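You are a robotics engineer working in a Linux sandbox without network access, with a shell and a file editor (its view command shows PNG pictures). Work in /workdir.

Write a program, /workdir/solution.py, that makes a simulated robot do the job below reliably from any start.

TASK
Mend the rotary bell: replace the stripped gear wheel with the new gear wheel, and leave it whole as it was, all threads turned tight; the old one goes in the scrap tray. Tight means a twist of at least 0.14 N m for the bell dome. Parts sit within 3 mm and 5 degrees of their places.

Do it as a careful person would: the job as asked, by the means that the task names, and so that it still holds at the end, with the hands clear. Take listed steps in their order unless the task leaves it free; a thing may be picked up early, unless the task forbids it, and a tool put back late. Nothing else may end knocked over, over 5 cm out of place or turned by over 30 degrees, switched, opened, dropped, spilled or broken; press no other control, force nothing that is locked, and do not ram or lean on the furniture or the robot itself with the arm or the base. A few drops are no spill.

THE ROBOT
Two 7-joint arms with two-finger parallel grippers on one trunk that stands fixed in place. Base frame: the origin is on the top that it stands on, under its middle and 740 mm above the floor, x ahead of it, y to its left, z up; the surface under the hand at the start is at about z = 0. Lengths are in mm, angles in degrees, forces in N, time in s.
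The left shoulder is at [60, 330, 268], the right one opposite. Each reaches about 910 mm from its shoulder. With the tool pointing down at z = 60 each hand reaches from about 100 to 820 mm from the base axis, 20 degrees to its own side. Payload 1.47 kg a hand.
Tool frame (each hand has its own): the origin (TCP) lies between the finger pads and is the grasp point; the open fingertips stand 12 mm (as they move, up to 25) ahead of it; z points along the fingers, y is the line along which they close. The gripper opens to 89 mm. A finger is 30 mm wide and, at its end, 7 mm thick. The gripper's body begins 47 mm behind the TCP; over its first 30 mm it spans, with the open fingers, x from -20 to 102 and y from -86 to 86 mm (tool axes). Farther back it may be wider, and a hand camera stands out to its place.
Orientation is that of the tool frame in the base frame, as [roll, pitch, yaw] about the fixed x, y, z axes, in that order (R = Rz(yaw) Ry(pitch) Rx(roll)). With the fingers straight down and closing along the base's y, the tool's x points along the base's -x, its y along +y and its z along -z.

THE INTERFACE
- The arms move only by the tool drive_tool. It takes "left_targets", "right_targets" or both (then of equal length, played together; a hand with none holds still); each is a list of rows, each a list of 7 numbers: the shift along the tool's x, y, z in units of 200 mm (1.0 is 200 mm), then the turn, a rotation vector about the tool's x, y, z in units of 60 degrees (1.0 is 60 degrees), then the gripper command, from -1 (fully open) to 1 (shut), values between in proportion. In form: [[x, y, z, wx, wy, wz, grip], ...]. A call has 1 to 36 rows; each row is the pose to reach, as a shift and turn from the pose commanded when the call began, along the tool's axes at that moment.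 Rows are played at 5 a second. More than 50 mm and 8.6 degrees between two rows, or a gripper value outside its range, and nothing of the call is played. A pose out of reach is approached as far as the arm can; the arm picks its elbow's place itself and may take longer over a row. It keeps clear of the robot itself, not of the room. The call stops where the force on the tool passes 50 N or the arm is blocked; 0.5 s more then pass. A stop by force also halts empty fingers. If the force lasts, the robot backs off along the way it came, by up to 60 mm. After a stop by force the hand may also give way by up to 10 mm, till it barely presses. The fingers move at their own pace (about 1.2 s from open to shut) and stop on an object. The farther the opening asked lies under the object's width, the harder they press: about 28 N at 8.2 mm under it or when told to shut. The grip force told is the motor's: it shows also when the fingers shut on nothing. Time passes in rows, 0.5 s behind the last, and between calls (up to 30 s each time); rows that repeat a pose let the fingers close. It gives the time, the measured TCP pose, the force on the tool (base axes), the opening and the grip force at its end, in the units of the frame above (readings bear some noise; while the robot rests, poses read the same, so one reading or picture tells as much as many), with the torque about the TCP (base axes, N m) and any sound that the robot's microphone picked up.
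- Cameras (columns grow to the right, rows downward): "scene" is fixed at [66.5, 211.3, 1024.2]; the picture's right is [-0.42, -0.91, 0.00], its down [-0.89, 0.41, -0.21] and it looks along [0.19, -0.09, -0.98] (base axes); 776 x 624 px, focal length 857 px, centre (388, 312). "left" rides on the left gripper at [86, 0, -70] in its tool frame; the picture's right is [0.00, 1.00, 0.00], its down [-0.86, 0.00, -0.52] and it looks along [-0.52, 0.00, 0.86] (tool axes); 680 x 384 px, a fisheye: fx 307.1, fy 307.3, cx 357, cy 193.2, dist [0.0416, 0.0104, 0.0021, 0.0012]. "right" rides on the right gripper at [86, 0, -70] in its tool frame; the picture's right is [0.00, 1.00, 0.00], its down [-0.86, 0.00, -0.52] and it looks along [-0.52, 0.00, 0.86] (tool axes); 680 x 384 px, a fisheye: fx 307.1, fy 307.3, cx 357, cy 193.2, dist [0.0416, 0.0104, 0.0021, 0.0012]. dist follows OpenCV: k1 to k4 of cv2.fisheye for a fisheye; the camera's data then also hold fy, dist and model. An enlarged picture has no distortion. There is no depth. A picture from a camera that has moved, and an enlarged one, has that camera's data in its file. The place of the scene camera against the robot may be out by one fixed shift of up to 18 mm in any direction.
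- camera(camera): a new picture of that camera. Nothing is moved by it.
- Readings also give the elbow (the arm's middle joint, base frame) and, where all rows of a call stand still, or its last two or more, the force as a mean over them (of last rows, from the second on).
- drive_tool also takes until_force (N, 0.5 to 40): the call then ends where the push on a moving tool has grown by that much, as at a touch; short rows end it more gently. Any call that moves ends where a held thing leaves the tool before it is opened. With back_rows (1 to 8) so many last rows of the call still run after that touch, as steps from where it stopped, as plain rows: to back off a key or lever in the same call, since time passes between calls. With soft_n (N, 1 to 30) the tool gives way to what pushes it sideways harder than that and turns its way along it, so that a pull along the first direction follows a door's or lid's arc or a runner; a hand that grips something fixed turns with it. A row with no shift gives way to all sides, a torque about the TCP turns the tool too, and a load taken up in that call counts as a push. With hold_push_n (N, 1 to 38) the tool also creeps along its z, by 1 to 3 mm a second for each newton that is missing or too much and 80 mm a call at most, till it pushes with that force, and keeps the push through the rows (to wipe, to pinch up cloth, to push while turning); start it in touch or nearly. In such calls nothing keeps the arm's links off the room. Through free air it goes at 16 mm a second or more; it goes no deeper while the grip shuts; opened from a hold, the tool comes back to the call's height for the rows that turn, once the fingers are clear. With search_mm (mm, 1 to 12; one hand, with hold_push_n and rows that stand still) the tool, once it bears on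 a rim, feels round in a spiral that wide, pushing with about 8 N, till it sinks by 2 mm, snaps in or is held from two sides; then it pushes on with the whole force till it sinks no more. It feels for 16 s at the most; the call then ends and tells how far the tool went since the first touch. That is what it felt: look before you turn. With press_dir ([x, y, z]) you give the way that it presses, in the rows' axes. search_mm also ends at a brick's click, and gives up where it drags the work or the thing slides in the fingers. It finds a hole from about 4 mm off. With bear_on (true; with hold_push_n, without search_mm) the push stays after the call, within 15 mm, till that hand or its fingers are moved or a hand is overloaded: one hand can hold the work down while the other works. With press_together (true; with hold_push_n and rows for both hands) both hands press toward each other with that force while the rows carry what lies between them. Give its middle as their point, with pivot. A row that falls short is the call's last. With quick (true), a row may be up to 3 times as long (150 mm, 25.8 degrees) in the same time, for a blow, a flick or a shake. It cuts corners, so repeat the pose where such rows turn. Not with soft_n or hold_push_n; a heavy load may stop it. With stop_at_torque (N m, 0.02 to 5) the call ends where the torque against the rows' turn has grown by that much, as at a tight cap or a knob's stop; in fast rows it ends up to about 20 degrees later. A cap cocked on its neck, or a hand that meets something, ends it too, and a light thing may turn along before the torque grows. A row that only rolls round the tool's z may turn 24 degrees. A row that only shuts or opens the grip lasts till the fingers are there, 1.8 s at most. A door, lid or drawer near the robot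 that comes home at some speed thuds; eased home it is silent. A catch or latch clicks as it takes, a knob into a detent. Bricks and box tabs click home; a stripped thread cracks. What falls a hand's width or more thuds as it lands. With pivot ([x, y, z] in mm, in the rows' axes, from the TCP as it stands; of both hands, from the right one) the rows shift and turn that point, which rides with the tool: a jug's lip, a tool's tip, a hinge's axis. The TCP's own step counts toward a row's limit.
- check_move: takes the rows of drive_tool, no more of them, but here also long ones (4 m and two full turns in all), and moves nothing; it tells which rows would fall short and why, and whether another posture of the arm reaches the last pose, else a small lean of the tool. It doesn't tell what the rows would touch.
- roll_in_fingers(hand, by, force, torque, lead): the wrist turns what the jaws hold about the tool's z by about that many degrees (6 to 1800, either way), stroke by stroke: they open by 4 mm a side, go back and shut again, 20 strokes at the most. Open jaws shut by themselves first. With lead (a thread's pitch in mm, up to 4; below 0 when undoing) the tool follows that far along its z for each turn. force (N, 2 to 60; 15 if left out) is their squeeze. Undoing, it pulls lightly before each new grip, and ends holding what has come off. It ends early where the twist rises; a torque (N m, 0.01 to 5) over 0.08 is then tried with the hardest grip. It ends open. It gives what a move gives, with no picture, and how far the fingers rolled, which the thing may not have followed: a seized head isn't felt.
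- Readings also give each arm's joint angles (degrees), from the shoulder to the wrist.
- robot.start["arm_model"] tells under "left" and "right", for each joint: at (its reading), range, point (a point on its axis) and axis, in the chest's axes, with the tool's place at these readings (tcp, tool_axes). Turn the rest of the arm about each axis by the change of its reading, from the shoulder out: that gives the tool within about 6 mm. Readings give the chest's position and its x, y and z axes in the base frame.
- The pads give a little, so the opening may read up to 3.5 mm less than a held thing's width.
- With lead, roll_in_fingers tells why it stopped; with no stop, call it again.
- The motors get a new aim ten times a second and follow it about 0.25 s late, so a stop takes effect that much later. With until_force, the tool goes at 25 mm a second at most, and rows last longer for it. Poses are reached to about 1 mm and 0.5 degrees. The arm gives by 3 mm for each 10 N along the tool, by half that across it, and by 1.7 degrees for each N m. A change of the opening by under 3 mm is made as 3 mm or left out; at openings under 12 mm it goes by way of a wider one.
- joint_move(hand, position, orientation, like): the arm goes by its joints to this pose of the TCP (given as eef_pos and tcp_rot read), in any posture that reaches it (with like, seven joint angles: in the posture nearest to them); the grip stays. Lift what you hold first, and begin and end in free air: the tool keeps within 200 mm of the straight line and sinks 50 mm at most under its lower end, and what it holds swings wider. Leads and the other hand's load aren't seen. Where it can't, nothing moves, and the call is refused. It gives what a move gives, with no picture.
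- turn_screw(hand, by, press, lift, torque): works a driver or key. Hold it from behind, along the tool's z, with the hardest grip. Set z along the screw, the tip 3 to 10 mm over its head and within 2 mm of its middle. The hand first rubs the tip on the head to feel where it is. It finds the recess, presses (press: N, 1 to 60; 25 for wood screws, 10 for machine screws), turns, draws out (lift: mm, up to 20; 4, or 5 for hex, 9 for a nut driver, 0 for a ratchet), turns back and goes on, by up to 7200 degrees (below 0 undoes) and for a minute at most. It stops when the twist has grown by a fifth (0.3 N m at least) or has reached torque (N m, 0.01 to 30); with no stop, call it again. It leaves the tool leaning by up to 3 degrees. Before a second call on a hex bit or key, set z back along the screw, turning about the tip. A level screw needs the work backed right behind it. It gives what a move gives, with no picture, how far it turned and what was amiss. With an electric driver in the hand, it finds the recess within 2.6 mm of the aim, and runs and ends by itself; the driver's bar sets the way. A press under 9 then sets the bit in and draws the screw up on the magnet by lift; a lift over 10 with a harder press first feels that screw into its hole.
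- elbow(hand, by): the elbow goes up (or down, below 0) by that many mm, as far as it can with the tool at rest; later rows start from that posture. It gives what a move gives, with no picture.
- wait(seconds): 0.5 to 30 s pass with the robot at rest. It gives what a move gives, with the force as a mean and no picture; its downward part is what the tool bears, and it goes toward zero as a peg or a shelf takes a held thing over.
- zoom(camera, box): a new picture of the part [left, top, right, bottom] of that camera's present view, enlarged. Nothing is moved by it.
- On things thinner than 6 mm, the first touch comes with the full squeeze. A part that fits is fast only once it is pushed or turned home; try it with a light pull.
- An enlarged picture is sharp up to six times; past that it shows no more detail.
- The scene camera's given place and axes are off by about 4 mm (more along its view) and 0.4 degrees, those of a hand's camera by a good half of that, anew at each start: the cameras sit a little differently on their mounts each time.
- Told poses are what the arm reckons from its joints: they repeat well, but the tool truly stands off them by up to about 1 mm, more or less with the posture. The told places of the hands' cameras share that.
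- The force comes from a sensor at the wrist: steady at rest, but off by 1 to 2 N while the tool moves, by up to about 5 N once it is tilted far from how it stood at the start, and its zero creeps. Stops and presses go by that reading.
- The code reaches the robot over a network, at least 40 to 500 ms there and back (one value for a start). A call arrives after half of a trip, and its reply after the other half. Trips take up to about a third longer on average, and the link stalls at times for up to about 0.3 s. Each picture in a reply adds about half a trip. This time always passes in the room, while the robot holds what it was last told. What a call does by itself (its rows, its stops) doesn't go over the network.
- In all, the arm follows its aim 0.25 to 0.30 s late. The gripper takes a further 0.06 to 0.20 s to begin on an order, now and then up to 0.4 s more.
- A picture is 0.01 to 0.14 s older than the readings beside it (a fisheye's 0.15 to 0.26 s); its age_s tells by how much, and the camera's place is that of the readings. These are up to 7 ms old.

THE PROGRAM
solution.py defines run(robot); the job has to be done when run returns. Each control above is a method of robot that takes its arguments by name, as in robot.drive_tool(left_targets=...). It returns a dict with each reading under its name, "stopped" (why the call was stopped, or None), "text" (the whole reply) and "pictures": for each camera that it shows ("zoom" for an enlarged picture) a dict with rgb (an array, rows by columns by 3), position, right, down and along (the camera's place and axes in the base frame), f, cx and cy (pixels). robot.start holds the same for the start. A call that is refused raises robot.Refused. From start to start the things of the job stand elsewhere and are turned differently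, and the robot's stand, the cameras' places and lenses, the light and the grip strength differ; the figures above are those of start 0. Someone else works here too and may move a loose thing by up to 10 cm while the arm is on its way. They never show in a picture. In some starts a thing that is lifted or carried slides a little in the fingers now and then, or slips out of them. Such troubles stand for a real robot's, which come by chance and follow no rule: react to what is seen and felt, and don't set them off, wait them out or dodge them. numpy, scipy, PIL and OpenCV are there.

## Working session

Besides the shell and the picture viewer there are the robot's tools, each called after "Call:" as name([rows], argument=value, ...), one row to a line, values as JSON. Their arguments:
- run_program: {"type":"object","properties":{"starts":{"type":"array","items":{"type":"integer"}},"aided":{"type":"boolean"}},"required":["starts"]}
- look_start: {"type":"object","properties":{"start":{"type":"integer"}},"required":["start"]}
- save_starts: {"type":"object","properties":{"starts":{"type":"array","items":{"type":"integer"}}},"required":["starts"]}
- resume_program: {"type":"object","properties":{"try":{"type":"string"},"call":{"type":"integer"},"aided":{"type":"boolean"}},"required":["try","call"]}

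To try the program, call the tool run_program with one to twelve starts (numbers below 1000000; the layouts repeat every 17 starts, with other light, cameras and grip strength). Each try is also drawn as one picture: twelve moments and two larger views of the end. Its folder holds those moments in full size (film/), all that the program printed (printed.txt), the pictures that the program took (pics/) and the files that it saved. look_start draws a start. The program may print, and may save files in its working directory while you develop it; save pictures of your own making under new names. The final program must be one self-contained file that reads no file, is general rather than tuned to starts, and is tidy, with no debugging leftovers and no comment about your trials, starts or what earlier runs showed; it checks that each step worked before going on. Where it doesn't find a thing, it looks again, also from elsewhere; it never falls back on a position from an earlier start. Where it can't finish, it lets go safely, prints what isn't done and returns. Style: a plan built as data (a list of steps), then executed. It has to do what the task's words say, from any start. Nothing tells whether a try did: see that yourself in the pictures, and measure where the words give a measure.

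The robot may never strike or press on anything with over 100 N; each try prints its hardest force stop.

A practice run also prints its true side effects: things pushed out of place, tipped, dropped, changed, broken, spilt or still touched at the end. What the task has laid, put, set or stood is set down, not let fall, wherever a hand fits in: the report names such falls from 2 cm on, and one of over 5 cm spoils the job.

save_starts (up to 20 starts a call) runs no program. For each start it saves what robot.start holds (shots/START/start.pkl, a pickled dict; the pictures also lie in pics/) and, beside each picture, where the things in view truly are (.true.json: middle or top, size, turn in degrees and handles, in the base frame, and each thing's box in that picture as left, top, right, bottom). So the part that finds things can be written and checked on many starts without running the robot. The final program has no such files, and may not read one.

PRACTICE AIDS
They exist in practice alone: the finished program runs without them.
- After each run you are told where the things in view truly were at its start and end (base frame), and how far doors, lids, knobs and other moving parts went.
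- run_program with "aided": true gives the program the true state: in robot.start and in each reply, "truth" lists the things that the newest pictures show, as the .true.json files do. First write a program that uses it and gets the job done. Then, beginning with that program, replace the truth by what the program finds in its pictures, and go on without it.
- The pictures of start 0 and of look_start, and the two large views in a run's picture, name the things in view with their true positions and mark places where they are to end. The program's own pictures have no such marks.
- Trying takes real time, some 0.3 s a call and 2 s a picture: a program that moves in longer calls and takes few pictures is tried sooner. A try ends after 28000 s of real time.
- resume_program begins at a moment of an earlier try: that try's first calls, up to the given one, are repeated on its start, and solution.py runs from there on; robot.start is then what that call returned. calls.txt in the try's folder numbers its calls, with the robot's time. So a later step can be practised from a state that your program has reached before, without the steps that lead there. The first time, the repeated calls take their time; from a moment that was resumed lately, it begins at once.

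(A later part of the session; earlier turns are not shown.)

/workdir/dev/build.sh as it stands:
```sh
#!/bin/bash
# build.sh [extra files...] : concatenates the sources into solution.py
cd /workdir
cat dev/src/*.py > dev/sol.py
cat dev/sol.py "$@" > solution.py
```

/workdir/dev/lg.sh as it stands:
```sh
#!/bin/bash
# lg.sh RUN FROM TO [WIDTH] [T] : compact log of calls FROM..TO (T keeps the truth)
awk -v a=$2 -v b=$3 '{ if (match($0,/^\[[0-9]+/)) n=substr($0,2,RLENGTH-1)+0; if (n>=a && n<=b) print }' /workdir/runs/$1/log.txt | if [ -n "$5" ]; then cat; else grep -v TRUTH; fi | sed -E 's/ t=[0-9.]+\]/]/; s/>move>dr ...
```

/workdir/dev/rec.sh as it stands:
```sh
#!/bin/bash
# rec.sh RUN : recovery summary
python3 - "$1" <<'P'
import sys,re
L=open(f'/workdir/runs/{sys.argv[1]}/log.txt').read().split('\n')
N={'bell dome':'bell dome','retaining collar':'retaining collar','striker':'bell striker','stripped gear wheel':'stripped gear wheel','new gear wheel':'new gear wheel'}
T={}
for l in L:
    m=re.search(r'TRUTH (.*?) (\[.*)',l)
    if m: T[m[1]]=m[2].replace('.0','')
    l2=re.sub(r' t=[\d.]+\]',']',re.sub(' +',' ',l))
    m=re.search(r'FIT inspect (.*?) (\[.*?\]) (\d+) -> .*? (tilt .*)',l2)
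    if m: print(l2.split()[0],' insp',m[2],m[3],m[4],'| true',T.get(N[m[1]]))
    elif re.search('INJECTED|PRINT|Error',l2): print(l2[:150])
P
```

```bash
cd /workdir; dev/rec.sh 044_start50 | cut -c1-150; grep -E "close_fingers|TOUCH|lay_down>open_fingers>grip" runs/044_start50/log.txt | sed -E 's/ t=[0-9.]+\]/]/; s/ J \[.*//' | cut -c1-190
```

```text
[22]  insp [240. -77. 0.] 14 tilt 179.3 mid [239.4 -75.4 7.9] like 0.71 score 0.56 8s | true [240, -77, 9] 118 180
[54]  insp [401. 400. 0.] 14 tilt 178.8 mid [401. 399.5 8. ] like 0.60 score 0.44 9s | true [401, 400, 9] 145 180
[80]  insp [410. 413. 0.] 14 tilt 91.8 mid [411.2 411.2 5.4] like 0.61 score 0.47 10s | true [411, 412, 8] 145 90
[118]  insp [392. 392. 0.] 14 tilt 72.7 mid [399.4 396.1 4.8] like 0.54 score 0.44 13s | true [399, 396, 7] -48 73
[151]  insp [398. 398. 0.] 14 tilt 0.9 mid [397.7 395.7 8.6] like 0.59 score 0.47 14s | true [398, 397, 9] -38 0
[31] pick_up>take_fallen>close_fingers>grip 1  pos [232.0, -78.0, 24.6] rot [-179.9, 0.0, 18.1] F [-0.1, 0.0, 0.1] Tz 0.01 op 43.5 27.4 
[38] pick_up>lay_down>drive 14 {'until_force': 3} pos [395.1, 394.5, 24.5] rot [-180.0, -0.4, 44.7] F [0.0, 0.0, -0.2] Tz 0.02 op 43.5 27.5 ['stopped in row 12: TOUCH']
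[39] pick_up>lay_down>open_fingers>grip 1  pos [395.1, 394.5, 24.5] rot [-180.0, -0.4, 44.7] F [-0.2, 0.3, -0.8] Tz 0.01 op 55.9 0.1 
[92] pick_up>take_fallen>close_fingers>grip 1  pos [402.8, 400.9, 24.1] rot [-179.6, -0.1, -125.3] F [-0.3, 0.0, 0.2] Tz 0.01 op 43.5 27.9 
[101] pick_up>lay_down>drive 17 {'until_force': 3} pos [401.5, 400.6, 27.6] rot [179.8, -23.8, 45.3] F [-0.3, 0.5, 0.4] Tz -0.01 op 43.5 27.2 ['stopped in row 13: TOUCH']
[102] pick_up>lay_down>open_fingers>grip 1  pos [400.9, 399.6, 27.6] rot [179.8, -23.8, 45.2] F [-0.2, -0.1, 0.2] Tz 0.01 op 56.4 0.2 
[127] pick_up>take_fallen>close_fingers>grip 1  pos [408.5, 404.3, 24.9] rot [179.9, 0.1, 41.8] F [-0.3, -0.3, 0.0] Tz 0.02 op 44.0 27.3 
[134] pick_up>lay_down>drive 20 {'until_force': 3} pos [391.2, 390.5, 29.8] rot [179.3, -62.1, 45.6] F [-0.1, -0.3, 0.6] Tz 0.01 op 44.0 27.5 ['stopped in row 10: TOUCH']
[135] pick_up>lay_down>open_fingers>grip 1  pos [391.2, 390.6, 29.7] rot [179.4, -62.1, 45.6] F [-0.2, 0.0, 0.0] Tz -0.01 op 56.4 0.0 
[163] pick_up>take_standing>close_fingers>grip 1  pos [398.3, 394.7, 36.1] rot [179.9, 0.1, -39.2] F [-0.1, -0.3, -0.1] Tz 0.0 op 16.0 27.6 
```

```bash
cd /workdir; python3 dev/mkstate.py 043_start40 355 'attempt(shop, Step("x", put_on, (COLLAR, MIDDLE_PEG)))' > /tmp/x.py; echo TRIES=2 >> /tmp/x.py; dev/build.sh dev/dbg.py /tmp/x.py; grep -c . solution.py
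```

```text
1502
```

Call:
resume_program(try="043_start40", call=355, aided=true)

```text
start 40: the program ran to its end; ended at 644 s after 48 calls; force stops 0; side effects: none; picture: runs/045_start40/film.png
truly, at the start (base frame, mm): new gear wheel middle [265.0, -40.0, 6.0], turned 26.0 degrees; bell dome middle [268.0, 170.0, 74.0], turned -90.0 degrees; bell scrap top [145.0, -14.0, 4.0], turned -96.0 degrees; bell parts board middle [338.0, 340.0, 10.0], turned -90.0 degrees; bell leaflet middle [554.0, 225.0, 133.0], turned -88.0 degrees; blue plug middle [337.0, -138.0, 6.0], turned 90.0 degrees; thumb lever middle [246.0, 186.0, 56.0], turned to -0.0 degrees (shut 0.0, open 24.0); blue plug middle [337.0, -202.0, 6.0], turned 90.0 degrees
truly, at the end (base frame, mm): new gear wheel middle [265.0, -40.0, 6.0], turned 26.0 degrees; bell striker middle [268.0, 170.0, 64.0], turned -87.0 degrees; retaining collar middle [338.0, 330.0, 14.0], turned 157.0 degrees; bell dome middle [360.0, 40.0, 14.0], turned 128.0 degrees; stripped gear wheel middle [268.0, 156.0, 61.0], turned -88.0 degrees; bell scrap top [145.0, -14.0, 4.0], turned -96.0 degrees; bell parts board middle [338.0, 340.0, 10.0], turned -90.0 degrees; thumb lever middle [246.0, 186.0, 56.0], turned to -0.0 degrees (shut 0.0, open 24.0); bell leaflet middle [554.0, 225.0, 133.0], turned -88.0 degrees; white plug middle [337.0, -357.0, 6.0], turned 90.0 degrees; black plug middle [337.0, -312.0, 6.0], turned 90.0 degrees; scrap tray middle [145.0, -14.0, 13.0], turned -96.0 degrees; black lead middle [237.0, -280.0, 3.0]; black plug middle [337.0, -248.0, 6.0], turned 90.0 degrees; pedal parts board middle [243.0, 755.0, 13.0], turned -90.0 degrees
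truly, parts that move: thumb lever turns from 0 (shut) to 24 (open) degrees: -0 at the start, -0 to -0 on the way, -0 at the end
calls 48 t 643.9
```

```bash
cd /workdir; R=$(ls runs | tail -1); echo $R; dev/rec.sh $R | cut -c1-150; grep -E "close_fingers|TOUCH|open_fingers>grip|GRASP" runs/$R/log.txt | sed -E 's/ t=[0-9.]+\]/]/; s/ J \[.*//' | cut -c1-190; python3 dev/mkstate.py 043_start51 195 'attempt(shop, Step("x", scrap, (OLD_GEAR,)))' > /tmp/x.py; echo TRIES=2 >> /tmp/x.py; dev/build.sh dev/dbg.py /tmp/x.py
```

```text
045_start40
[22]  insp [337. 262. 0.] 14 tilt 3.6 mid [337.6 261.6 3.7] like 0.63 score 0.49 1s | true [337, 262, 4] 157 0
[29] pick_up>take_standing>close_fingers>grip 1  pos [337.2, 250.4, 26.4] rot [-180.0, 0.0, -89.8] F [0.0, 0.3, 0.4] Tz 0.0 op 11.2 26.1 
[37]    GRASP retaining collar [-11.25  -0.23  26.68] -> [-11.83   0.31  27.18] lean [ 0.5 -3. ] turn [ 0.3  0.8 -0. ]
[44] put_on>lower>drive 9 {'until_force': 3} pos [336.6, 318.7, 36.8] rot [-176.9, -0.1, -90.2] F [0.0, 0.4, 0.7] Tz 0.0 op 11.2 25.8 ['stopped in row 8: TOUCH']
[45] put_on>open_fingers>grip 1  pos [336.5, 318.8, 36.7] rot [-176.8, -0.6, -90.2] F [0.0, 0.2, 0.2] Tz -0.01 op 25.6 0.1 
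```

Call:
resume_program(try="043_start51", call=195, aided=true)

```text
start 51: the program ran to its end; ended at 947 s after 216 calls; force stops 0; side effects: none; picture: runs/046_start51/film.png
truly, at the start (base frame, mm): new gear wheel middle [189.0, 12.0, 6.0], turned -35.0 degrees; bell dome middle [318.0, 120.0, 74.0], turned -90.0 degrees; bell scrap top [278.0, -78.0, 4.0], turned 83.0 degrees; thumb lever middle [296.0, 136.0, 56.0], turned to -0.0 degrees (shut 0.0, open 24.0); bell parts board middle [388.0, 290.0, 10.0], turned -90.0 degrees; bell leaflet middle [584.0, 202.0, 133.0], turned -100.0 degrees; blue plug middle [387.0, -188.0, 6.0], turned 90.0 degrees; scrap tray middle [278.0, -78.0, 13.0], turned 83.0 degrees; blue plug middle [387.0, -252.0, 6.0], turned 90.0 degrees; blue lead middle [288.0, -220.0, 3.0]; black plug middle [387.0, -298.0, 6.0], turned 90.0 degrees; black lead middle [287.0, -330.0, 3.0]; black plug middle [387.0, -362.0, 6.0], turned 90.0 degrees; white plug middle [387.0, -407.0, 6.0], turned 90.0 degrees
truly, at the end (base frame, mm): new gear wheel middle [189.0, 12.0, 6.0], turned -35.0 degrees; bell striker middle [387.0, 333.0, 19.0], turned -90.0 degrees; bell dome middle [181.0, 118.0, 14.0], turned -147.0 degrees; stripped gear wheel middle [281.0, -79.0, 10.0], turned -58.0 degrees; bell scrap top [278.0, -78.0, 4.0], turned 83.0 degrees; scrap tray middle [278.0, -78.0, 13.0], turned 83.0 degrees; blue lead middle [288.0, -220.0, 3.0]; blue plug middle [387.0, -188.0, 6.0], turned 90.0 degrees; thumb lever middle [296.0, 136.0, 56.0], turned to -0.0 degrees (shut 0.0, open 24.0); blue plug middle [387.0, -252.0, 6.0], turned 90.0 degrees; black plug middle [387.0, -298.0, 6.0], turned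 90.0 degrees; black lead middle [287.0, -330.0, 3.0]; black plug middle [387.0, -362.0, 6.0], turned 90.0 degrees; white plug middle [387.0, -407.0, 6.0], turned 90.0 degrees; bell leaflet middle [584.0, 202.0, 133.0], turned -100.0 degrees; bell parts board middle [388.0, 289.0, 10.0], turned -90.0 degrees
truly, parts that move: thumb lever turns from 0 (shut) to 24 (open) degrees: -0 at the start, -0 to -0 on the way, -0 at the end
calls 216 t 946.3
```

```bash
cd /workdir; R=$(ls runs | tail -1); echo $R; dev/rec.sh $R | cut -c1-150; grep -E "close_fingers|TOUCH|open_fingers>grip|GRASP" runs/$R/log.txt | sed -E 's/ t=[0-9.]+\]/]/; s/ J \[.*//' | cut -c1-190
```

```text
046_start51
[22]  insp [316. 107. 55.] 14 tilt 47.4 mid [316.1 105. 68.7] like 0.36 score 0.21 58s | true [316, 107, 68] -94 28
[37]  insp [408. 338. 10.] 12 tilt 92.7 mid [422.9 333.8 2.9] like 0.00 score 0.25 15s | true [316, 107, 68] -94 28
[46]  insp [378. 348. 10.] 12 tilt 91.7 mid [387. 345.5 19.9] like 0.00 score 0.21 15s | true [316, 107, 68] -94 28
[63]  insp [402. 320. 10.] 12 tilt 94.0 mid [387.2 319.7 29.3] like 0.00 score 0.18 17s | true [316, 107, 68] -94 28
[84]  insp [317. 119. 55.] 22 tilt 90.1 mid [300.9 133.9 65.6] like 0.28 score 0.23 122s | true [316, 107, 68] -94 28
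[93]  insp [285. 164. 0.] 26 tilt 90.8 mid [292.2 168.2 13.9] like 0.00 score 0.27 53s | true [316, 107, 68] -94 28
[102]  insp [349. 164. 0.] 26 tilt 90.9 mid [347.3 170. 7.6] like 0.00 score 0.26 52s | true [316, 107, 68] -94 28
[111]  insp [285. 119. 0.] 26 tilt 91.0 mid [292.6 103. 9.1] like 0.00 score 0.29 53s | true [316, 107, 68] -94 28
[120]  insp [349. 119. 0.] 26 tilt 90.2 mid [346.9 127.8 8.4] like 0.00 score 0.32 55s | true [316, 107, 68] -94 28
[129]  insp [285. 74. 0.] 26 tilt 91.2 mid [292.6 68. 9. ] like 0.00 score 0.29 59s | true [316, 107, 68] -94 28
[138]  insp [349. 74. 0.] 26 tilt 90.9 mid [328.6 60.5 41.7] like 0.00 score 0.19 58s | true [316, 107, 68] -94 28
[147]  insp [386. 336. 10.] 26 tilt 52.6 mid [370.9 345.9 16.2] like 0.00 score 0.23 57s | true [316, 107, 68] -94 28
[156]  insp [386. 288. 10.] 26 tilt 97.5 mid [358.2 317.4 18.1] like 0.00 score 0.15 59s | true [316, 107, 68] -94 28
[165]  insp [386. 240. 10.] 26 tilt 129.3 mid [384.7 273.9 7.7] like 0.00 score 0.16 72s | true [316, 107, 68] -94 28
[174]  insp [ 273. -106. 4.] 26 tilt 87.7 mid [ 262.4 -132.7 32.2] like 0.00 score 0.22 56s | true [316, 107, 68] -94 28
[183]  insp [279. -58. 4.] 26 tilt 127.7 mid [307.9 -27.1 14.1] like 0.00 score 0.19 56s | true [316, 107, 68] -94 28
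[192] pick_up>take_fallen>close_fingers>grip 1  pos [321.2, 97.8, 91.5] rot [-179.9, -0.1, -53.6] F [0.7, 0.2, 0.5] Tz 0.0 op 19.6 28.2 
[204] scrap>lay_down>drive 17 {'until_force': 3} pos [285.9, -83.9, 34.9] rot [179.9, -0.1, -24.8] F [0.8, -0.4, 0.8] Tz 0.0 op 19.6 28.1 ['stopped in row 10: TOUCH']
[205] scrap>lay_down>open_fingers>grip 1  pos [285.9, -84.0, 34.8] rot [-179.7, 0.3, -24.8] F [0.8, -0.6, 0.4] Tz -0.02 op 31.6 0.0 
```

```bash
cd /workdir; sed -i '/^TRIES = 3/d' dev/x_inject.py; dev/build.sh dev/dbg.py dev/x_inject.py; df -h /workdir | tail -1; tail -3 solution.py
```

```text
/dev/vda        252G  5.6G   76G   7% /
    steps = [s.words for s in PLAN if s.action in (set_aside, put_on, scrap, close_bell)]
    _inject['steps'] = set(rng.choice(steps, 4, replace=False))
    _run_plain(robot)
```

Call:
run_program(starts=[52,53,54,55,56,57,58,59], aided=true)

```text
start 52: the program ran to its end; ended at 1293 s after 716 calls; force stops 0; side effects: none; picture: runs/047_start52/film.png
truly, at the start (base frame, mm): new gear wheel middle [408.0, 33.0, 6.0], turned -35.0 degrees; bell dome middle [318.0, 170.0, 74.0], turned -90.0 degrees; bell scrap top [207.0, 149.0, 4.0], turned 43.0 degrees; bell parts board middle [388.0, 340.0, 10.0], turned -90.0 degrees; bell leaflet middle [605.0, 294.0, 133.0], turned -90.0 degrees; pedal ball race middle [328.0, 700.0, 23.0], turned -90.0 degrees; pedal ball race middle [265.0, 693.0, 23.0], turned -90.0 degrees; thumb lever middle [296.0, 186.0, 56.0], turned to -0.0 degrees (shut 0.0, open 24.0); blue plug middle [387.0, -138.0, 6.0], turned 90.0 degrees; pedal reflector middle [328.0, 770.0, 40.0], turned -90.0 degrees; pedal parts board middle [293.0, 755.0, 13.0], turned -90.0 degrees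; blue plug middle [387.0, -202.0, 6.0], turned 90.0 degrees; pedal reflector middle [328.0, 820.0, 40.0], turned 90.0 degrees; blue lead middle [288.0, -170.0, 3.0]; end plate middle [263.0, 785.0, 24.0], turned -90.0 degrees; black plug middle [387.0, -248.0, 6.0], turned 90.0 degrees
truly, at the end (base frame, mm): new gear wheel middle [318.0, 156.0, 61.0], turned -34.0 degrees; bell striker middle [318.0, 170.0, 64.0], turned 91.0 degrees; retaining collar middle [318.0, 170.0, 75.0], turned -69.0 degrees; bell dome middle [318.0, 170.0, 74.0], turned 38.0 degrees; stripped gear wheel middle [209.0, 143.0, 10.0], turned -65.0 degrees; bell scrap top [207.0, 149.0, 4.0], turned 43.0 degrees; thumb lever middle [296.0, 186.0, 56.0], turned to -0.0 degrees (shut 0.0, open 24.0); scrap tray middle [207.0, 149.0, 13.0], turned 43.0 degrees; bell parts board middle [388.0, 339.0, 10.0], turned -90.0 degrees; bell leaflet middle [605.0, 294.0, 133.0], turned -90.0 degrees; white plug middle [387.0, -357.0, 6.0], turned 90.0 degrees; blue plug middle [387.0, -138.0, 6.0], turned 90.0 degrees; black lead middle [287.0, -280.0, 3.0]; black plug middle [387.0, -312.0, 6.0], turned 90.0 degrees; blue lead middle [288.0, -170.0, 3.0]; black plug middle [387.0, -248.0, 6.0], turned 90.0 degrees
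truly, parts that move: thumb lever turns from 0 (shut) to 24 (open) degrees: -0 at the start, -0 to -0 on the way, -0 at the end
[236] put the striker back: the part slipped out of the fingers
[504] put the collar back: the part slipped out of the fingers
[615] start the dome on its thread: the part slipped out of the fingers
[716] The bell is mended.
calls 716 t 1293.3

start 53: the program ran to its end; ended at 1012 s after 615 calls; force stops 0; side effects: none; picture: runs/047_start53/film.png
truly, at the start (base frame, mm): new gear wheel middle [184.0, 115.0, 6.0], turned -156.0 degrees; bell dome middle [318.0, 170.0, 74.0], turned -90.0 degrees; bell scrap top [205.0, 33.0, 4.0], turned 166.0 degrees; thumb lever middle [296.0, 186.0, 56.0], turned to -0.0 degrees (shut 0.0, open 24.0); blue plug middle [387.0, -138.0, 6.0], turned 90.0 degrees; bell leaflet middle [577.0, 280.0, 133.0], turned -81.0 degrees; bell parts board middle [388.0, 340.0, 10.0], turned -90.0 degrees; blue plug middle [387.0, -202.0, 6.0], turned 90.0 degrees; scrap tray middle [205.0, 33.0, 13.0], turned 166.0 degrees; blue lead middle [288.0, -170.0, 3.0]; black plug middle [387.0, -248.0, 6.0], turned 90.0 degrees
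truly, at the end (base frame, mm): new gear wheel middle [318.0, 156.0, 61.0], turned -159.0 degrees; bell striker middle [318.0, 170.0, 64.0], turned 90.0 degrees; retaining collar middle [318.0, 170.0, 75.0], turned -135.0 degrees; bell dome middle [318.0, 170.0, 74.0], turned 109.0 degrees; stripped gear wheel middle [207.0, 32.0, 10.0], turned -90.0 degrees; bell scrap top [205.0, 33.0, 4.0], turned 166.0 degrees; thumb lever middle [296.0, 186.0, 56.0], turned to -0.0 degrees (shut 0.0, open 24.0); scrap tray middle [205.0, 33.0, 13.0], turned 166.0 degrees; bell parts board middle [388.0, 340.0, 10.0], turned -90.0 degrees; bell leaflet middle [577.0, 280.0, 133.0], turned -81.0 degrees; white plug middle [387.0, -357.0, 6.0], turned 90.0 degrees; blue plug middle [387.0, -138.0, 6.0], turned 90.0 degrees; black lead middle [288.0, -280.0, 3.0]; black plug middle [387.0, -312.0, 6.0], turned 90.0 degrees; blue lead middle [288.0, -170.0, 3.0]; black plug middle [387.0, -248.0, 6.0], turned 90.0 degrees
truly, parts that move: thumb lever turns from 0 (shut) to 24 (open) degrees: -0 at the start, -0 to -0 on the way, -0 at the end
[77] unscrew the dome and set it aside: the part slipped out of the fingers
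[288] put the striker back: the part slipped out of the fingers
[426] put the collar back: the part slipped out of the fingers
[528] start the dome on its thread: the part slipped out of the fingers
[615] The bell is mended.
calls 615 t 1012.2

start 54: the program ran to its end; ended at 754 s after 436 calls; force stops 0; side effects: none; picture: runs/047_start54/film.png
truly, at the start (base frame, mm): new gear wheel middle [103.0, -21.0, 6.0], turned 50.0 degrees; bell dome middle [268.0, 70.0, 74.0], turned -90.0 degrees; bell scrap top [328.0, -100.0, 4.0], turned -90.0 degrees; scrap tray middle [328.0, -100.0, 13.0], turned -90.0 degrees; bell leaflet middle [551.0, 98.0, 133.0], turned -88.0 degrees; blue plug middle [337.0, -238.0, 6.0], turned 90.0 degrees; bell parts board middle [338.0, 240.0, 10.0], turned -90.0 degrees; blue plug middle [337.0, -302.0, 6.0], turned 90.0 degrees; thumb lever middle [246.0, 86.0, 56.0], turned to -0.0 degrees (shut 0.0, open 24.0); black plug middle [337.0, -348.0, 6.0], turned 90.0 degrees; blue lead middle [238.0, -270.0, 3.0]; black plug middle [337.0, -412.0, 6.0], turned 90.0 degrees; black lead middle [237.0, -380.0, 3.0]; white plug middle [337.0, -457.0, 6.0], turned 90.0 degrees
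truly, at the end (base frame, mm): new gear wheel middle [268.0, 56.0, 61.0], turned -7.0 degrees; bell striker middle [268.0, 70.0, 64.0], turned -90.0 degrees; retaining collar middle [268.0, 70.0, 75.0], turned -85.0 degrees; bell dome middle [268.0, 70.0, 74.0], turned 40.0 degrees; stripped gear wheel middle [329.0, -99.0, 10.0], turned -170.0 degrees; bell scrap top [328.0, -100.0, 4.0], turned -90.0 degrees; thumb lever middle [246.0, 86.0, 56.0], turned to -0.0 degrees (shut 0.0, open 24.0); scrap tray middle [328.0, -100.0, 13.0], turned -90.0 degrees; bell parts board middle [339.0, 239.0, 10.0], turned -90.0 degrees; bell leaflet middle [551.0, 98.0, 133.0], turned -88.0 degrees; white plug middle [337.0, -457.0, 6.0], turned 90.0 degrees; black plug middle [337.0, -412.0, 6.0], turned 90.0 degrees; black lead middle [237.0, -380.0, 3.0]; black plug middle [337.0, -348.0, 6.0], turned 90.0 degrees; blue plug middle [337.0, -302.0, 6.0], turned 90.0 degrees; blue plug middle [337.0, -238.0, 6.0], turned 90.0 degrees
truly, parts that move: thumb lever turns from 0 (shut) to 24 (open) degrees: -0 at the start, -0 to -0 on the way, -0 at the end
[185] put the stripped gear wheel in the scrap tray: the part slipped out of the fingers
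[275] put the striker back: the part slipped out of the fingers
[436] The bell is mended.
calls 436 t 753.7

start 55: the program ran to its end; ended at 2122 s after 1037 calls; force stops 0; side effects: none; picture: runs/047_start55/film.png
truly, at the start (base frame, mm): new gear wheel middle [224.0, 12.0, 6.0], turned -27.0 degrees; bell dome middle [318.0, 20.0, 74.0], turned -90.0 degrees; bell scrap top [393.0, -22.0, 4.0], turned -85.0 degrees; bell leaflet middle [577.0, 124.0, 133.0], turned -92.0 degrees; bell parts board middle [388.0, 190.0, 10.0], turned -90.0 degrees; thumb lever middle [296.0, 36.0, 56.0], turned to -0.0 degrees (shut 0.0, open 24.0); scrap tray middle [393.0, -22.0, 13.0], turned -85.0 degrees; blue plug middle [387.0, -288.0, 6.0], turned 90.0 degrees; blue lead middle [288.0, -320.0, 3.0]; blue plug middle [387.0, -352.0, 6.0], turned 90.0 degrees; black plug middle [387.0, -398.0, 6.0], turned 90.0 degrees; pedal ball race middle [328.0, 550.0, 23.0], turned -90.0 degrees
truly, at the end (base frame, mm): new gear wheel middle [318.0, 5.0, 61.0], turned 118.0 degrees; bell striker middle [318.0, 20.0, 64.0], turned -90.0 degrees; bell dome middle [318.0, 20.0, 74.0], turned -79.0 degrees; stripped gear wheel middle [395.0, -22.0, 10.0], turned -148.0 degrees; bell scrap top [393.0, -22.0, 4.0], turned -85.0 degrees; thumb lever middle [296.0, 36.0, 56.0], turned to -0.0 degrees (shut 0.0, open 24.0); scrap tray middle [393.0, -22.0, 13.0], turned -85.0 degrees; bell parts board middle [388.0, 189.0, 10.0], turned -90.0 degrees; bell leaflet middle [577.0, 124.0, 133.0], turned -92.0 degrees; black lead middle [288.0, -430.0, 3.0]; white plug middle [387.0, -507.0, 6.0], turned 90.0 degrees; black plug middle [387.0, -462.0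, 6.0], turned 90.0 degrees; black plug middle [387.0, -398.0, 6.0], turned 90.0 degrees; blue lead middle [288.0, -320.0, 3.0]; blue plug middle [387.0, -352.0, 6.0], turned 90.0 degrees; blue plug middle [387.0, -288.0, 6.0], turned 90.0 degrees
truly, parts that move: thumb lever turns from 0 (shut) to 24 (open) degrees: -0 at the start, -0 to -0 on the way, -0 at the end
[75] unscrew the dome and set it aside: the part slipped out of the fingers
[144] unscrew the dome and set it aside: the part slipped out of the fingers
[191] unscrew the dome and set it aside: the hand did not get to [200. 134.  48.]: out of reach
[240] unscrew the dome and set it aside: the hand did not get to [200. 134.  48.]: out of reach
[355] unscrew the dome and set it aside: the hand did not get to [200. 133.  49.]: out of reach
[537] put the striker on its peg: the part slipped out of the fingers
[595] put the stripped gear wheel in the scrap tray: the part slipped out of the fingers
[724] fit the new gear wheel: the part slipped out of the fingers
[760] fit the new gear wheel: the part slipped out of the fingers
[944] start the dome on its thread: the part slipped out of the fingers
[1037] The bell is mended.
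calls 1037 t 2121.3

start 56: the program ran to its end; ended at 2912 s after 1052 calls; force stops 5, the hardest at 50 N; side effects: none; picture: runs/047_start56/film.png
truly, at the start (base frame, mm): new gear wheel middle [340.0, -18.0, 6.0], turned 114.0 degrees; bell dome middle [268.0, 70.0, 74.0], turned -90.0 degrees; bell scrap top [213.0, -90.0, 4.0], turned 144.0 degrees; bell leaflet middle [546.0, 28.0, 133.0], turned -93.0 degrees; thumb lever middle [246.0, 86.0, 56.0], turned to -0.0 degrees (shut 0.0, open 24.0); blue plug middle [337.0, -238.0, 6.0], turned 90.0 degrees; scrap tray middle [213.0, -90.0, 13.0], turned 144.0 degrees; blue plug middle [337.0, -302.0, 6.0], turned 90.0 degrees; blue lead middle [238.0, -270.0, 3.0]; bell parts board middle [338.0, 240.0, 10.0], turned -90.0 degrees; black plug middle [337.0, -348.0, 6.0], turned 90.0 degrees; black plug middle [337.0, -412.0, 6.0], turned 90.0 degrees; black lead middle [237.0, -380.0, 3.0]
truly, at the end (base frame, mm): new gear wheel middle [268.0, 55.0, 61.0], turned 104.0 degrees; bell striker middle [579.0, 385.0, 7.0], turned -175.0 degrees; retaining collar middle [339.0, 230.0, 14.0], turned -90.0 degrees; bell dome middle [460.0, 339.0, 14.0], turned -2.0 degrees; stripped gear wheel middle [217.0, -94.0, 10.0], turned -106.0 degrees; bell scrap top [213.0, -90.0, 4.0], turned 143.0 degrees; scrap tray middle [213.0, -90.0, 13.0], turned 143.0 degrees; blue plug middle [337.0, -238.0, 6.0], turned 90.0 degrees; blue lead middle [238.0, -270.0, 3.0]; thumb lever middle [246.0, 86.0, 56.0], turned to -0.0 degrees (shut 0.0, open 24.0); blue plug middle [337.0, -302.0, 6.0], turned 90.0 degrees; black plug middle [337.0, -348.0, 6.0], turned 90.0 degrees; bell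 leaflet middle [563.0, 28.0, 133.0], turned -97.0 degrees; black lead middle [237.0, -380.0, 3.0]; black plug middle [337.0, -412.0, 6.0], turned 90.0 degrees; white plug middle [337.0, -457.0, 6.0], turned 90.0 degrees
truly, parts that move: thumb lever turns from 0 (shut) to 24 (open) degrees: -0 at the start, -0 to -0 on the way, -0 at the end
[85] unscrew the dome and set it aside: the part slipped out of the fingers
[115] unscrew the dome and set it aside: the part slipped out of the fingers
[186] unscrew the dome and set it aside: the part slipped out of the fingers
[220] unscrew the dome and set it aside: the fingers did not close on the bell dome
[420] put the striker back: the part slipped out of the fingers
[460] put the striker back: the hand did not get to [612. 340. 142.]: stopped in row 10 (left hand): the force on the tool passed its limit at 50 N (the readings are from after the stop); the commanded pose is now the measured one
[616] put the striker back: the striker is nowhere to be seen
[761] put the striker back: the striker is nowhere to be seen
[906] put the striker back: the striker is nowhere to be seen
[1051] put the striker back: the striker is nowhere to be seen
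[1052] Not done: put the striker back; put the collar back; snap the collar home; start the dome on its thread; turn the dome tight; take the hand clear
calls 1052 t 2912.1

start 57: the program ran to its end; ended at 585 s after 309 calls; force stops 0; side effects: none; picture: runs/047_start57/film.png
truly, at the start (base frame, mm): new gear wheel middle [265.0, -40.0, 6.0], turned 26.0 degrees; bell dome middle [268.0, 170.0, 74.0], turned -90.0 degrees; bell scrap top [145.0, -14.0, 4.0], turned -96.0 degrees; bell parts board middle [338.0, 340.0, 10.0], turned -90.0 degrees; bell leaflet middle [554.0, 225.0, 133.0], turned -88.0 degrees; pedal ball race middle [278.0, 700.0, 23.0], turned -90.0 degrees; blue plug middle [337.0, -138.0, 6.0], turned 90.0 degrees; pedal ball race middle [215.0, 693.0, 23.0], turned -90.0 degrees; thumb lever middle [246.0, 186.0, 56.0], turned to -0.0 degrees (shut 0.0, open 24.0); pedal reflector middle [278.0, 770.0, 40.0], turned -90.0 degrees; blue plug middle [337.0, -202.0, 6.0], turned 90.0 degrees
truly, at the end (base frame, mm): new gear wheel middle [265.0, -40.0, 6.0], turned 26.0 degrees; bell striker middle [338.0, 382.0, 19.0], turned -90.0 degrees; retaining collar middle [338.0, 328.0, 14.0], turned -91.0 degrees; bell dome middle [322.0, -38.0, 14.0], turned -138.0 degrees; stripped gear wheel middle [145.0, -14.0, 11.0], turned -143.0 degrees; bell scrap top [145.0, -14.0, 4.0], turned -96.0 degrees; scrap tray middle [145.0, -14.0, 13.0], turned -96.0 degrees; blue plug middle [337.0, -138.0, 6.0], turned 90.0 degrees; blue lead middle [238.0, -170.0, 3.0]; blue plug middle [337.0, -202.0, 6.0], turned 90.0 degrees; thumb lever middle [246.0, 186.0, 56.0], turned to -0.0 degrees (shut 0.0, open 24.0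); black plug middle [337.0, -248.0, 6.0], turned 90.0 degrees; black lead middle [237.0, -280.0, 3.0]; black plug middle [337.0, -312.0, 6.0], turned 90.0 degrees; white plug middle [337.0, -357.0, 6.0], turned 90.0 degrees; bell leaflet middle [554.0, 225.0, 133.0], turned -88.0 degrees
truly, parts that move: thumb lever turns from 0 (shut) to 24 (open) degrees: -0 at the start, -0 to -0 on the way, -0 at the end
[183] put the stripped gear wheel in the scrap tray: the part slipped out of the fingers
[257] fit the new gear wheel: the hand did not get to [265. -40.  31.]: stopped in row 2 (left hand): the force on the tool changed by as much as was asked; the commanded pose now lies on the row's line, as far along as the tool got
[267] fit the new gear wheel: the hand did not get to [266. -40.  31.]: stopped in row 2 (left hand): the force on the tool changed by as much as was asked; the commanded pose now lies on the row's line, as far along as the tool got
[277] fit the new gear wheel: the hand did not get to [265. -40.  31.]: stopped in row 2 (left hand): the force on the tool changed by as much as was asked; the commanded pose now lies on the row's line, as far along as the tool got
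[287] fit the new gear wheel: the hand did not get to [265. -40.  31.]: stopped in row 2 (left hand): the force on the tool changed by as much as was asked; the commanded pose now lies on the row's line, as far along as the tool got
[297] fit the new gear wheel: the hand did not get to [265. -40.  31.]: stopped in row 2 (left hand): the force on the tool changed by as much as was asked; the commanded pose now lies on the row's line, as far along as the tool got
[307] fit the new gear wheel: the hand did not get to [265. -40.  31.]: stopped in row 3 (left hand): the force on the tool changed by as much as was asked; the commanded pose now lies on the row's line, as far along as the tool got
[309] Not done: fit the new gear wheel; put the striker back; put the collar back; snap the collar home; start the dome on its thread; turn the dome tight; take the hand clear
calls 309 t 585.2

start 58: the program ran to its end; ended at 950 s after 456 calls; force stops 0; side effects: none; picture: runs/047_start58/film.png
truly, at the start (base frame, mm): new gear wheel middle [376.0, -73.0, 6.0], turned 9.0 degrees; bell dome middle [318.0, 20.0, 74.0], turned -90.0 degrees; bell scrap top [187.0, -157.0, 4.0], turned 50.0 degrees; bell leaflet middle [550.0, 69.0, 133.0], turned -93.0 degrees; bell parts board middle [388.0, 190.0, 10.0], turned -90.0 degrees; thumb lever middle [296.0, 36.0, 56.0], turned to -0.0 degrees (shut 0.0, open 24.0); blue plug middle [387.0, -288.0, 6.0], turned 90.0 degrees; blue plug middle [387.0, -352.0, 6.0], turned 90.0 degrees; blue lead middle [288.0, -320.0, 3.0]; black plug middle [387.0, -398.0, 6.0], turned 90.0 degrees; scrap tray middle [187.0, -157.0, 13.0], turned 50.0 degrees; black plug middle [387.0, -462.0, 6.0], turned 90.0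 degrees; black lead middle [288.0, -430.0, 3.0]; white plug middle [387.0, -507.0, 6.0], turned 90.0 degrees
truly, at the end (base frame, mm): new gear wheel middle [318.0, 6.0, 61.0], turned -25.0 degrees; bell striker middle [318.0, 20.0, 64.0], turned -89.0 degrees; retaining collar middle [318.0, 20.0, 75.0], turned -147.0 degrees; bell dome middle [318.0, 20.0, 74.0], turned 69.0 degrees; stripped gear wheel middle [188.0, -166.0, 10.0], turned -61.0 degrees; bell scrap top [187.0, -157.0, 4.0], turned 50.0 degrees; thumb lever middle [296.0, 36.0, 56.0], turned to -0.0 degrees (shut 0.0, open 24.0); bell leaflet middle [550.0, 69.0, 133.0], turned -93.0 degrees; bell parts board middle [389.0, 189.0, 10.0], turned -90.0 degrees; scrap tray middle [187.0, -157.0, 13.0], turned 50.0 degrees; black lead middle [288.0, -430.0, 3.0]; white plug middle [387.0, -507.0, 6.0], turned 90.0 degrees; black plug middle [387.0, -462.0, 6.0], turned 90.0 degrees; black plug middle [387.0, -398.0, 6.0], turned 90.0 degrees; blue lead middle [288.0, -320.0, 3.0]; blue plug middle [387.0, -352.0, 6.0], turned 90.0 degrees
truly, parts that move: thumb lever turns from 0 (shut) to 24 (open) degrees: -0 at the start, -0 to -0 on the way, -0 at the end
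[272] put the collar back: the part slipped out of the fingers
[369] start the dome on its thread: the part slipped out of the fingers
[456] The bell is mended.
calls 456 t 949.9

start 59: the program ran to its end; ended at 1024 s after 576 calls; force stops 0; side effects: none; picture: runs/047_start59/film.png
truly, at the start (base frame, mm): new gear wheel middle [218.0, 23.0, 6.0], turned 6.0 degrees; bell dome middle [318.0, 120.0, 74.0], turned -90.0 degrees; bell scrap top [261.0, -98.0, 4.0], turned -61.0 degrees; thumb lever middle [296.0, 136.0, 56.0], turned to -0.0 degrees (shut 0.0, open 24.0); bell leaflet middle [576.0, 208.0, 133.0], turned -96.0 degrees; blue plug middle [387.0, -188.0, 6.0], turned 90.0 degrees; scrap tray middle [261.0, -98.0, 13.0], turned -61.0 degrees; bell parts board middle [388.0, 290.0, 10.0], turned -90.0 degrees; blue plug middle [387.0, -252.0, 6.0], turned 90.0 degrees; blue lead middle [288.0, -220.0, 3.0]; black plug middle [387.0, -298.0, 6.0], turned 90.0 degrees; black lead middle [287.0, -330.0, 3.0]; black plug middle [387.0, -362.0, 6.0], turned 90.0 degrees
truly, at the end (base frame, mm): new gear wheel middle [318.0, 105.0, 61.0], turned 7.0 degrees; bell striker middle [318.0, 120.0, 64.0], turned -90.0 degrees; retaining collar middle [318.0, 120.0, 75.0], turned 29.0 degrees; bell dome middle [318.0, 120.0, 74.0], turned -52.0 degrees; stripped gear wheel middle [263.0, -98.0, 10.0], turned -126.0 degrees; bell scrap top [261.0, -98.0, 4.0], turned -61.0 degrees; thumb lever middle [296.0, 136.0, 56.0], turned to -0.0 degrees (shut 0.0, open 24.0); bell parts board middle [388.0, 289.0, 10.0], turned -90.0 degrees; bell leaflet middle [576.0, 208.0, 133.0], turned -96.0 degrees; scrap tray middle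 [261.0, -98.0, 13.0], turned -61.0 degrees; white plug middle [387.0, -407.0, 6.0], turned 90.0 degrees; black lead middle [287.0, -330.0, 3.0]; black plug middle [387.0, -362.0, 6.0], turned 90.0 degrees; blue plug middle [387.0, -188.0, 6.0], turned 90.0 degrees; black plug middle [387.0, -298.0, 6.0], turned 90.0 degrees; blue lead middle [288.0, -220.0, 3.0]
truly, parts that move: thumb lever turns from 0 (shut) to 24 (open) degrees: -0 at the start, -0 to -0 on the way, -0 at the end
[264] put the collar back: the part slipped out of the fingers
[421] start the dome on its thread: the fingers did not close on the bell dome
[467] start the dome on its thread: the part slipped out of the fingers
[576] The bell is mended.
calls 576 t 1023.5
```

```bash
cd /workdir; dev/lg.sh 047_start57 10 30 150 | grep -E "FIT|=====" ; grep -m2 STATE runs/047_start57/log.txt | tail -1 | cut -c1-250; dev/lg.sh 047_start57 70 84 170 | grep -E "reaches|lay_down|PRINT" | cut -c1-130; dev/lg.sh 047_start57 247 258 170
```

```text
[10] FIT sight dome [-72.64 280.78 41.73] yaw 0.0 tilt 0.0 score 0.13
[11] FIT sight gear [263.86 227.81 -0.03] yaw 7.7 tilt 0.0 score 0.14
[14] FIT sight dome [267.52 171.01 64.04] yaw 0.0 tilt 0.0 score 0.79
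[15] FIT sight gear [268.93 115.28 0.02] yaw -4.3 tilt 0.0 score 0.12
[16] FIT sight gear [264.45 243.26 0.01] yaw -6.2 tilt 0.0 score 0.14
[19] FIT sight gear [264.42 -38.66 0.46] yaw -2.0 tilt 0.0 score 0.90
[23] ===== measure the bell
[23 t=35.2]    STATE cal [0. 0. 0.] [0. 0. 0.] bell [267.29 171.94   0.  ] yaw 90.0 tilt 0.0 board [338. 342.   0.] yaw -90.0 tilt 0.0 tray [146. -14.   0.] yaw 84.3 tilt 0.0
[79] set_aside>free_spot>roomiest>reaches check every row is in reach
[80] lay_down>travel>swing>_follow2 9 pos [267.7, 170.4, 141.5] yaw -89.8 F [0.0, 0.3, -0.8] Tz 0.01 op 57.7 24.8 J [36, -37, 1, 1
[82] lay_down>mv>_follow2 2 pos [359.6, 39.8, 142.1] yaw -90.3 F [0.0, 0.2, -0.7] Tz 0.01 op 57.7 25.3 J [38, -3, 6, 136, 0, 47, -
[83] lay_down>mv>_follow2 10 {uf 6} pos [359.5, 40.3, 36.4] yaw -90.3 F [0.0, 0.1, -0.6] Tz 0.01 op 57.7 24.4 J [38, 11, 6, 140, -
[84] set_aside>lay_down>drive>_follow2 15 {uf 3} pos [360.1, 39.7, 26.0] yaw -89.8 F [-0.4, 0.5, 0.3] Tz 0.01 op 57.7 24.6 ['stopp
[247] FIT inspect stripped gear wheel [141. -10. 4.] 14 -> [141.33 -11.54 8.1 ] yaw 55.8 tilt 48.5 mid [144.6 -14. 11.7] like 0.64 score 0.49 20s
[248] travel>mv>_follow2 5 pos [220.1, -3.6, 190.1] yaw -90.1 F [-0.4, 0.3, 0.0] Tz 0.01 op 60.5 0.0 J [33, -19, 30, 140, 11, 57, -35]
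[249] scrap>find_tray>wide_view camera
[249] ===== fit the new gear wheel
[250] put_on>pick_up>grip>_follow2 1 pos [219.9, -3.7, 190.0] yaw -90.1 F [-0.5, 0.3, 0.0] Tz 0.01 op 31.1 0.0 J [33, -19, 30, 140, 11, 57, -35]
[251] pick_up>grasp_yaw>best_yaw>roomiest>reaches check every row is in reach
[252] travel>mv>_follow2 4 pos [264.9, -39.2, 141.4] yaw -90.0 F [-0.1, 0.5, 0.0] Tz 0.03 op 31.1 0.0 J [29, -3, 32, 135, 2, 47, -30]
[253] FIT sight gear [264.77 -40.67 0.15] yaw -2.0 tilt 0.0 score 0.93
[254] locate>mv>_follow2 6 pos [264.0, -40.9, 66.2] yaw -90.0 F [-0.3, 0.4, 0.2] Tz 0.02 op 31.1 0.0 J [30, 9, 31, 138, -8, 34, -23]
[255] FIT sight gear [265.16 -40.06 0.17] yaw -2.0 tilt 0.0 score 0.92
[256] take_standing>mv>_follow2 5 {uf 5} pos [265.0, -40.2, 37.7] yaw -90.0 F [-0.6, 0.6, 0.0] Tz 0.03 op 31.1 0.0 ['stopped in row 5: TOUCH'] J [31, 13, 29, 139, -13, 30
[257] take_standing>mv>_follow2 4 {uf 4} pos [265.3, -40.4, 37.8] yaw -90.0 F [-0.5, 0.9, 0.6] Tz 0.04 op 31.1 0.1 ['stopped in row 2: TOUCH'] J [31, 13, 29, 139, -13, 30
[257] PRINT fit the new gear wheel: the hand did not get to [265. -40. 31.]: stopped in row 2 (left hand): the force on the tool changed by as much as was asked; the comm
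[258] let_go>grip>_follow2 1 pos [265.2, -40.5, 37.8] yaw -90.0 F [-0.3, 0.6, 0.5] Tz 0.03 op 31.1 0.1 J [31, 13, 29, 139, -13, 30, -20]
```

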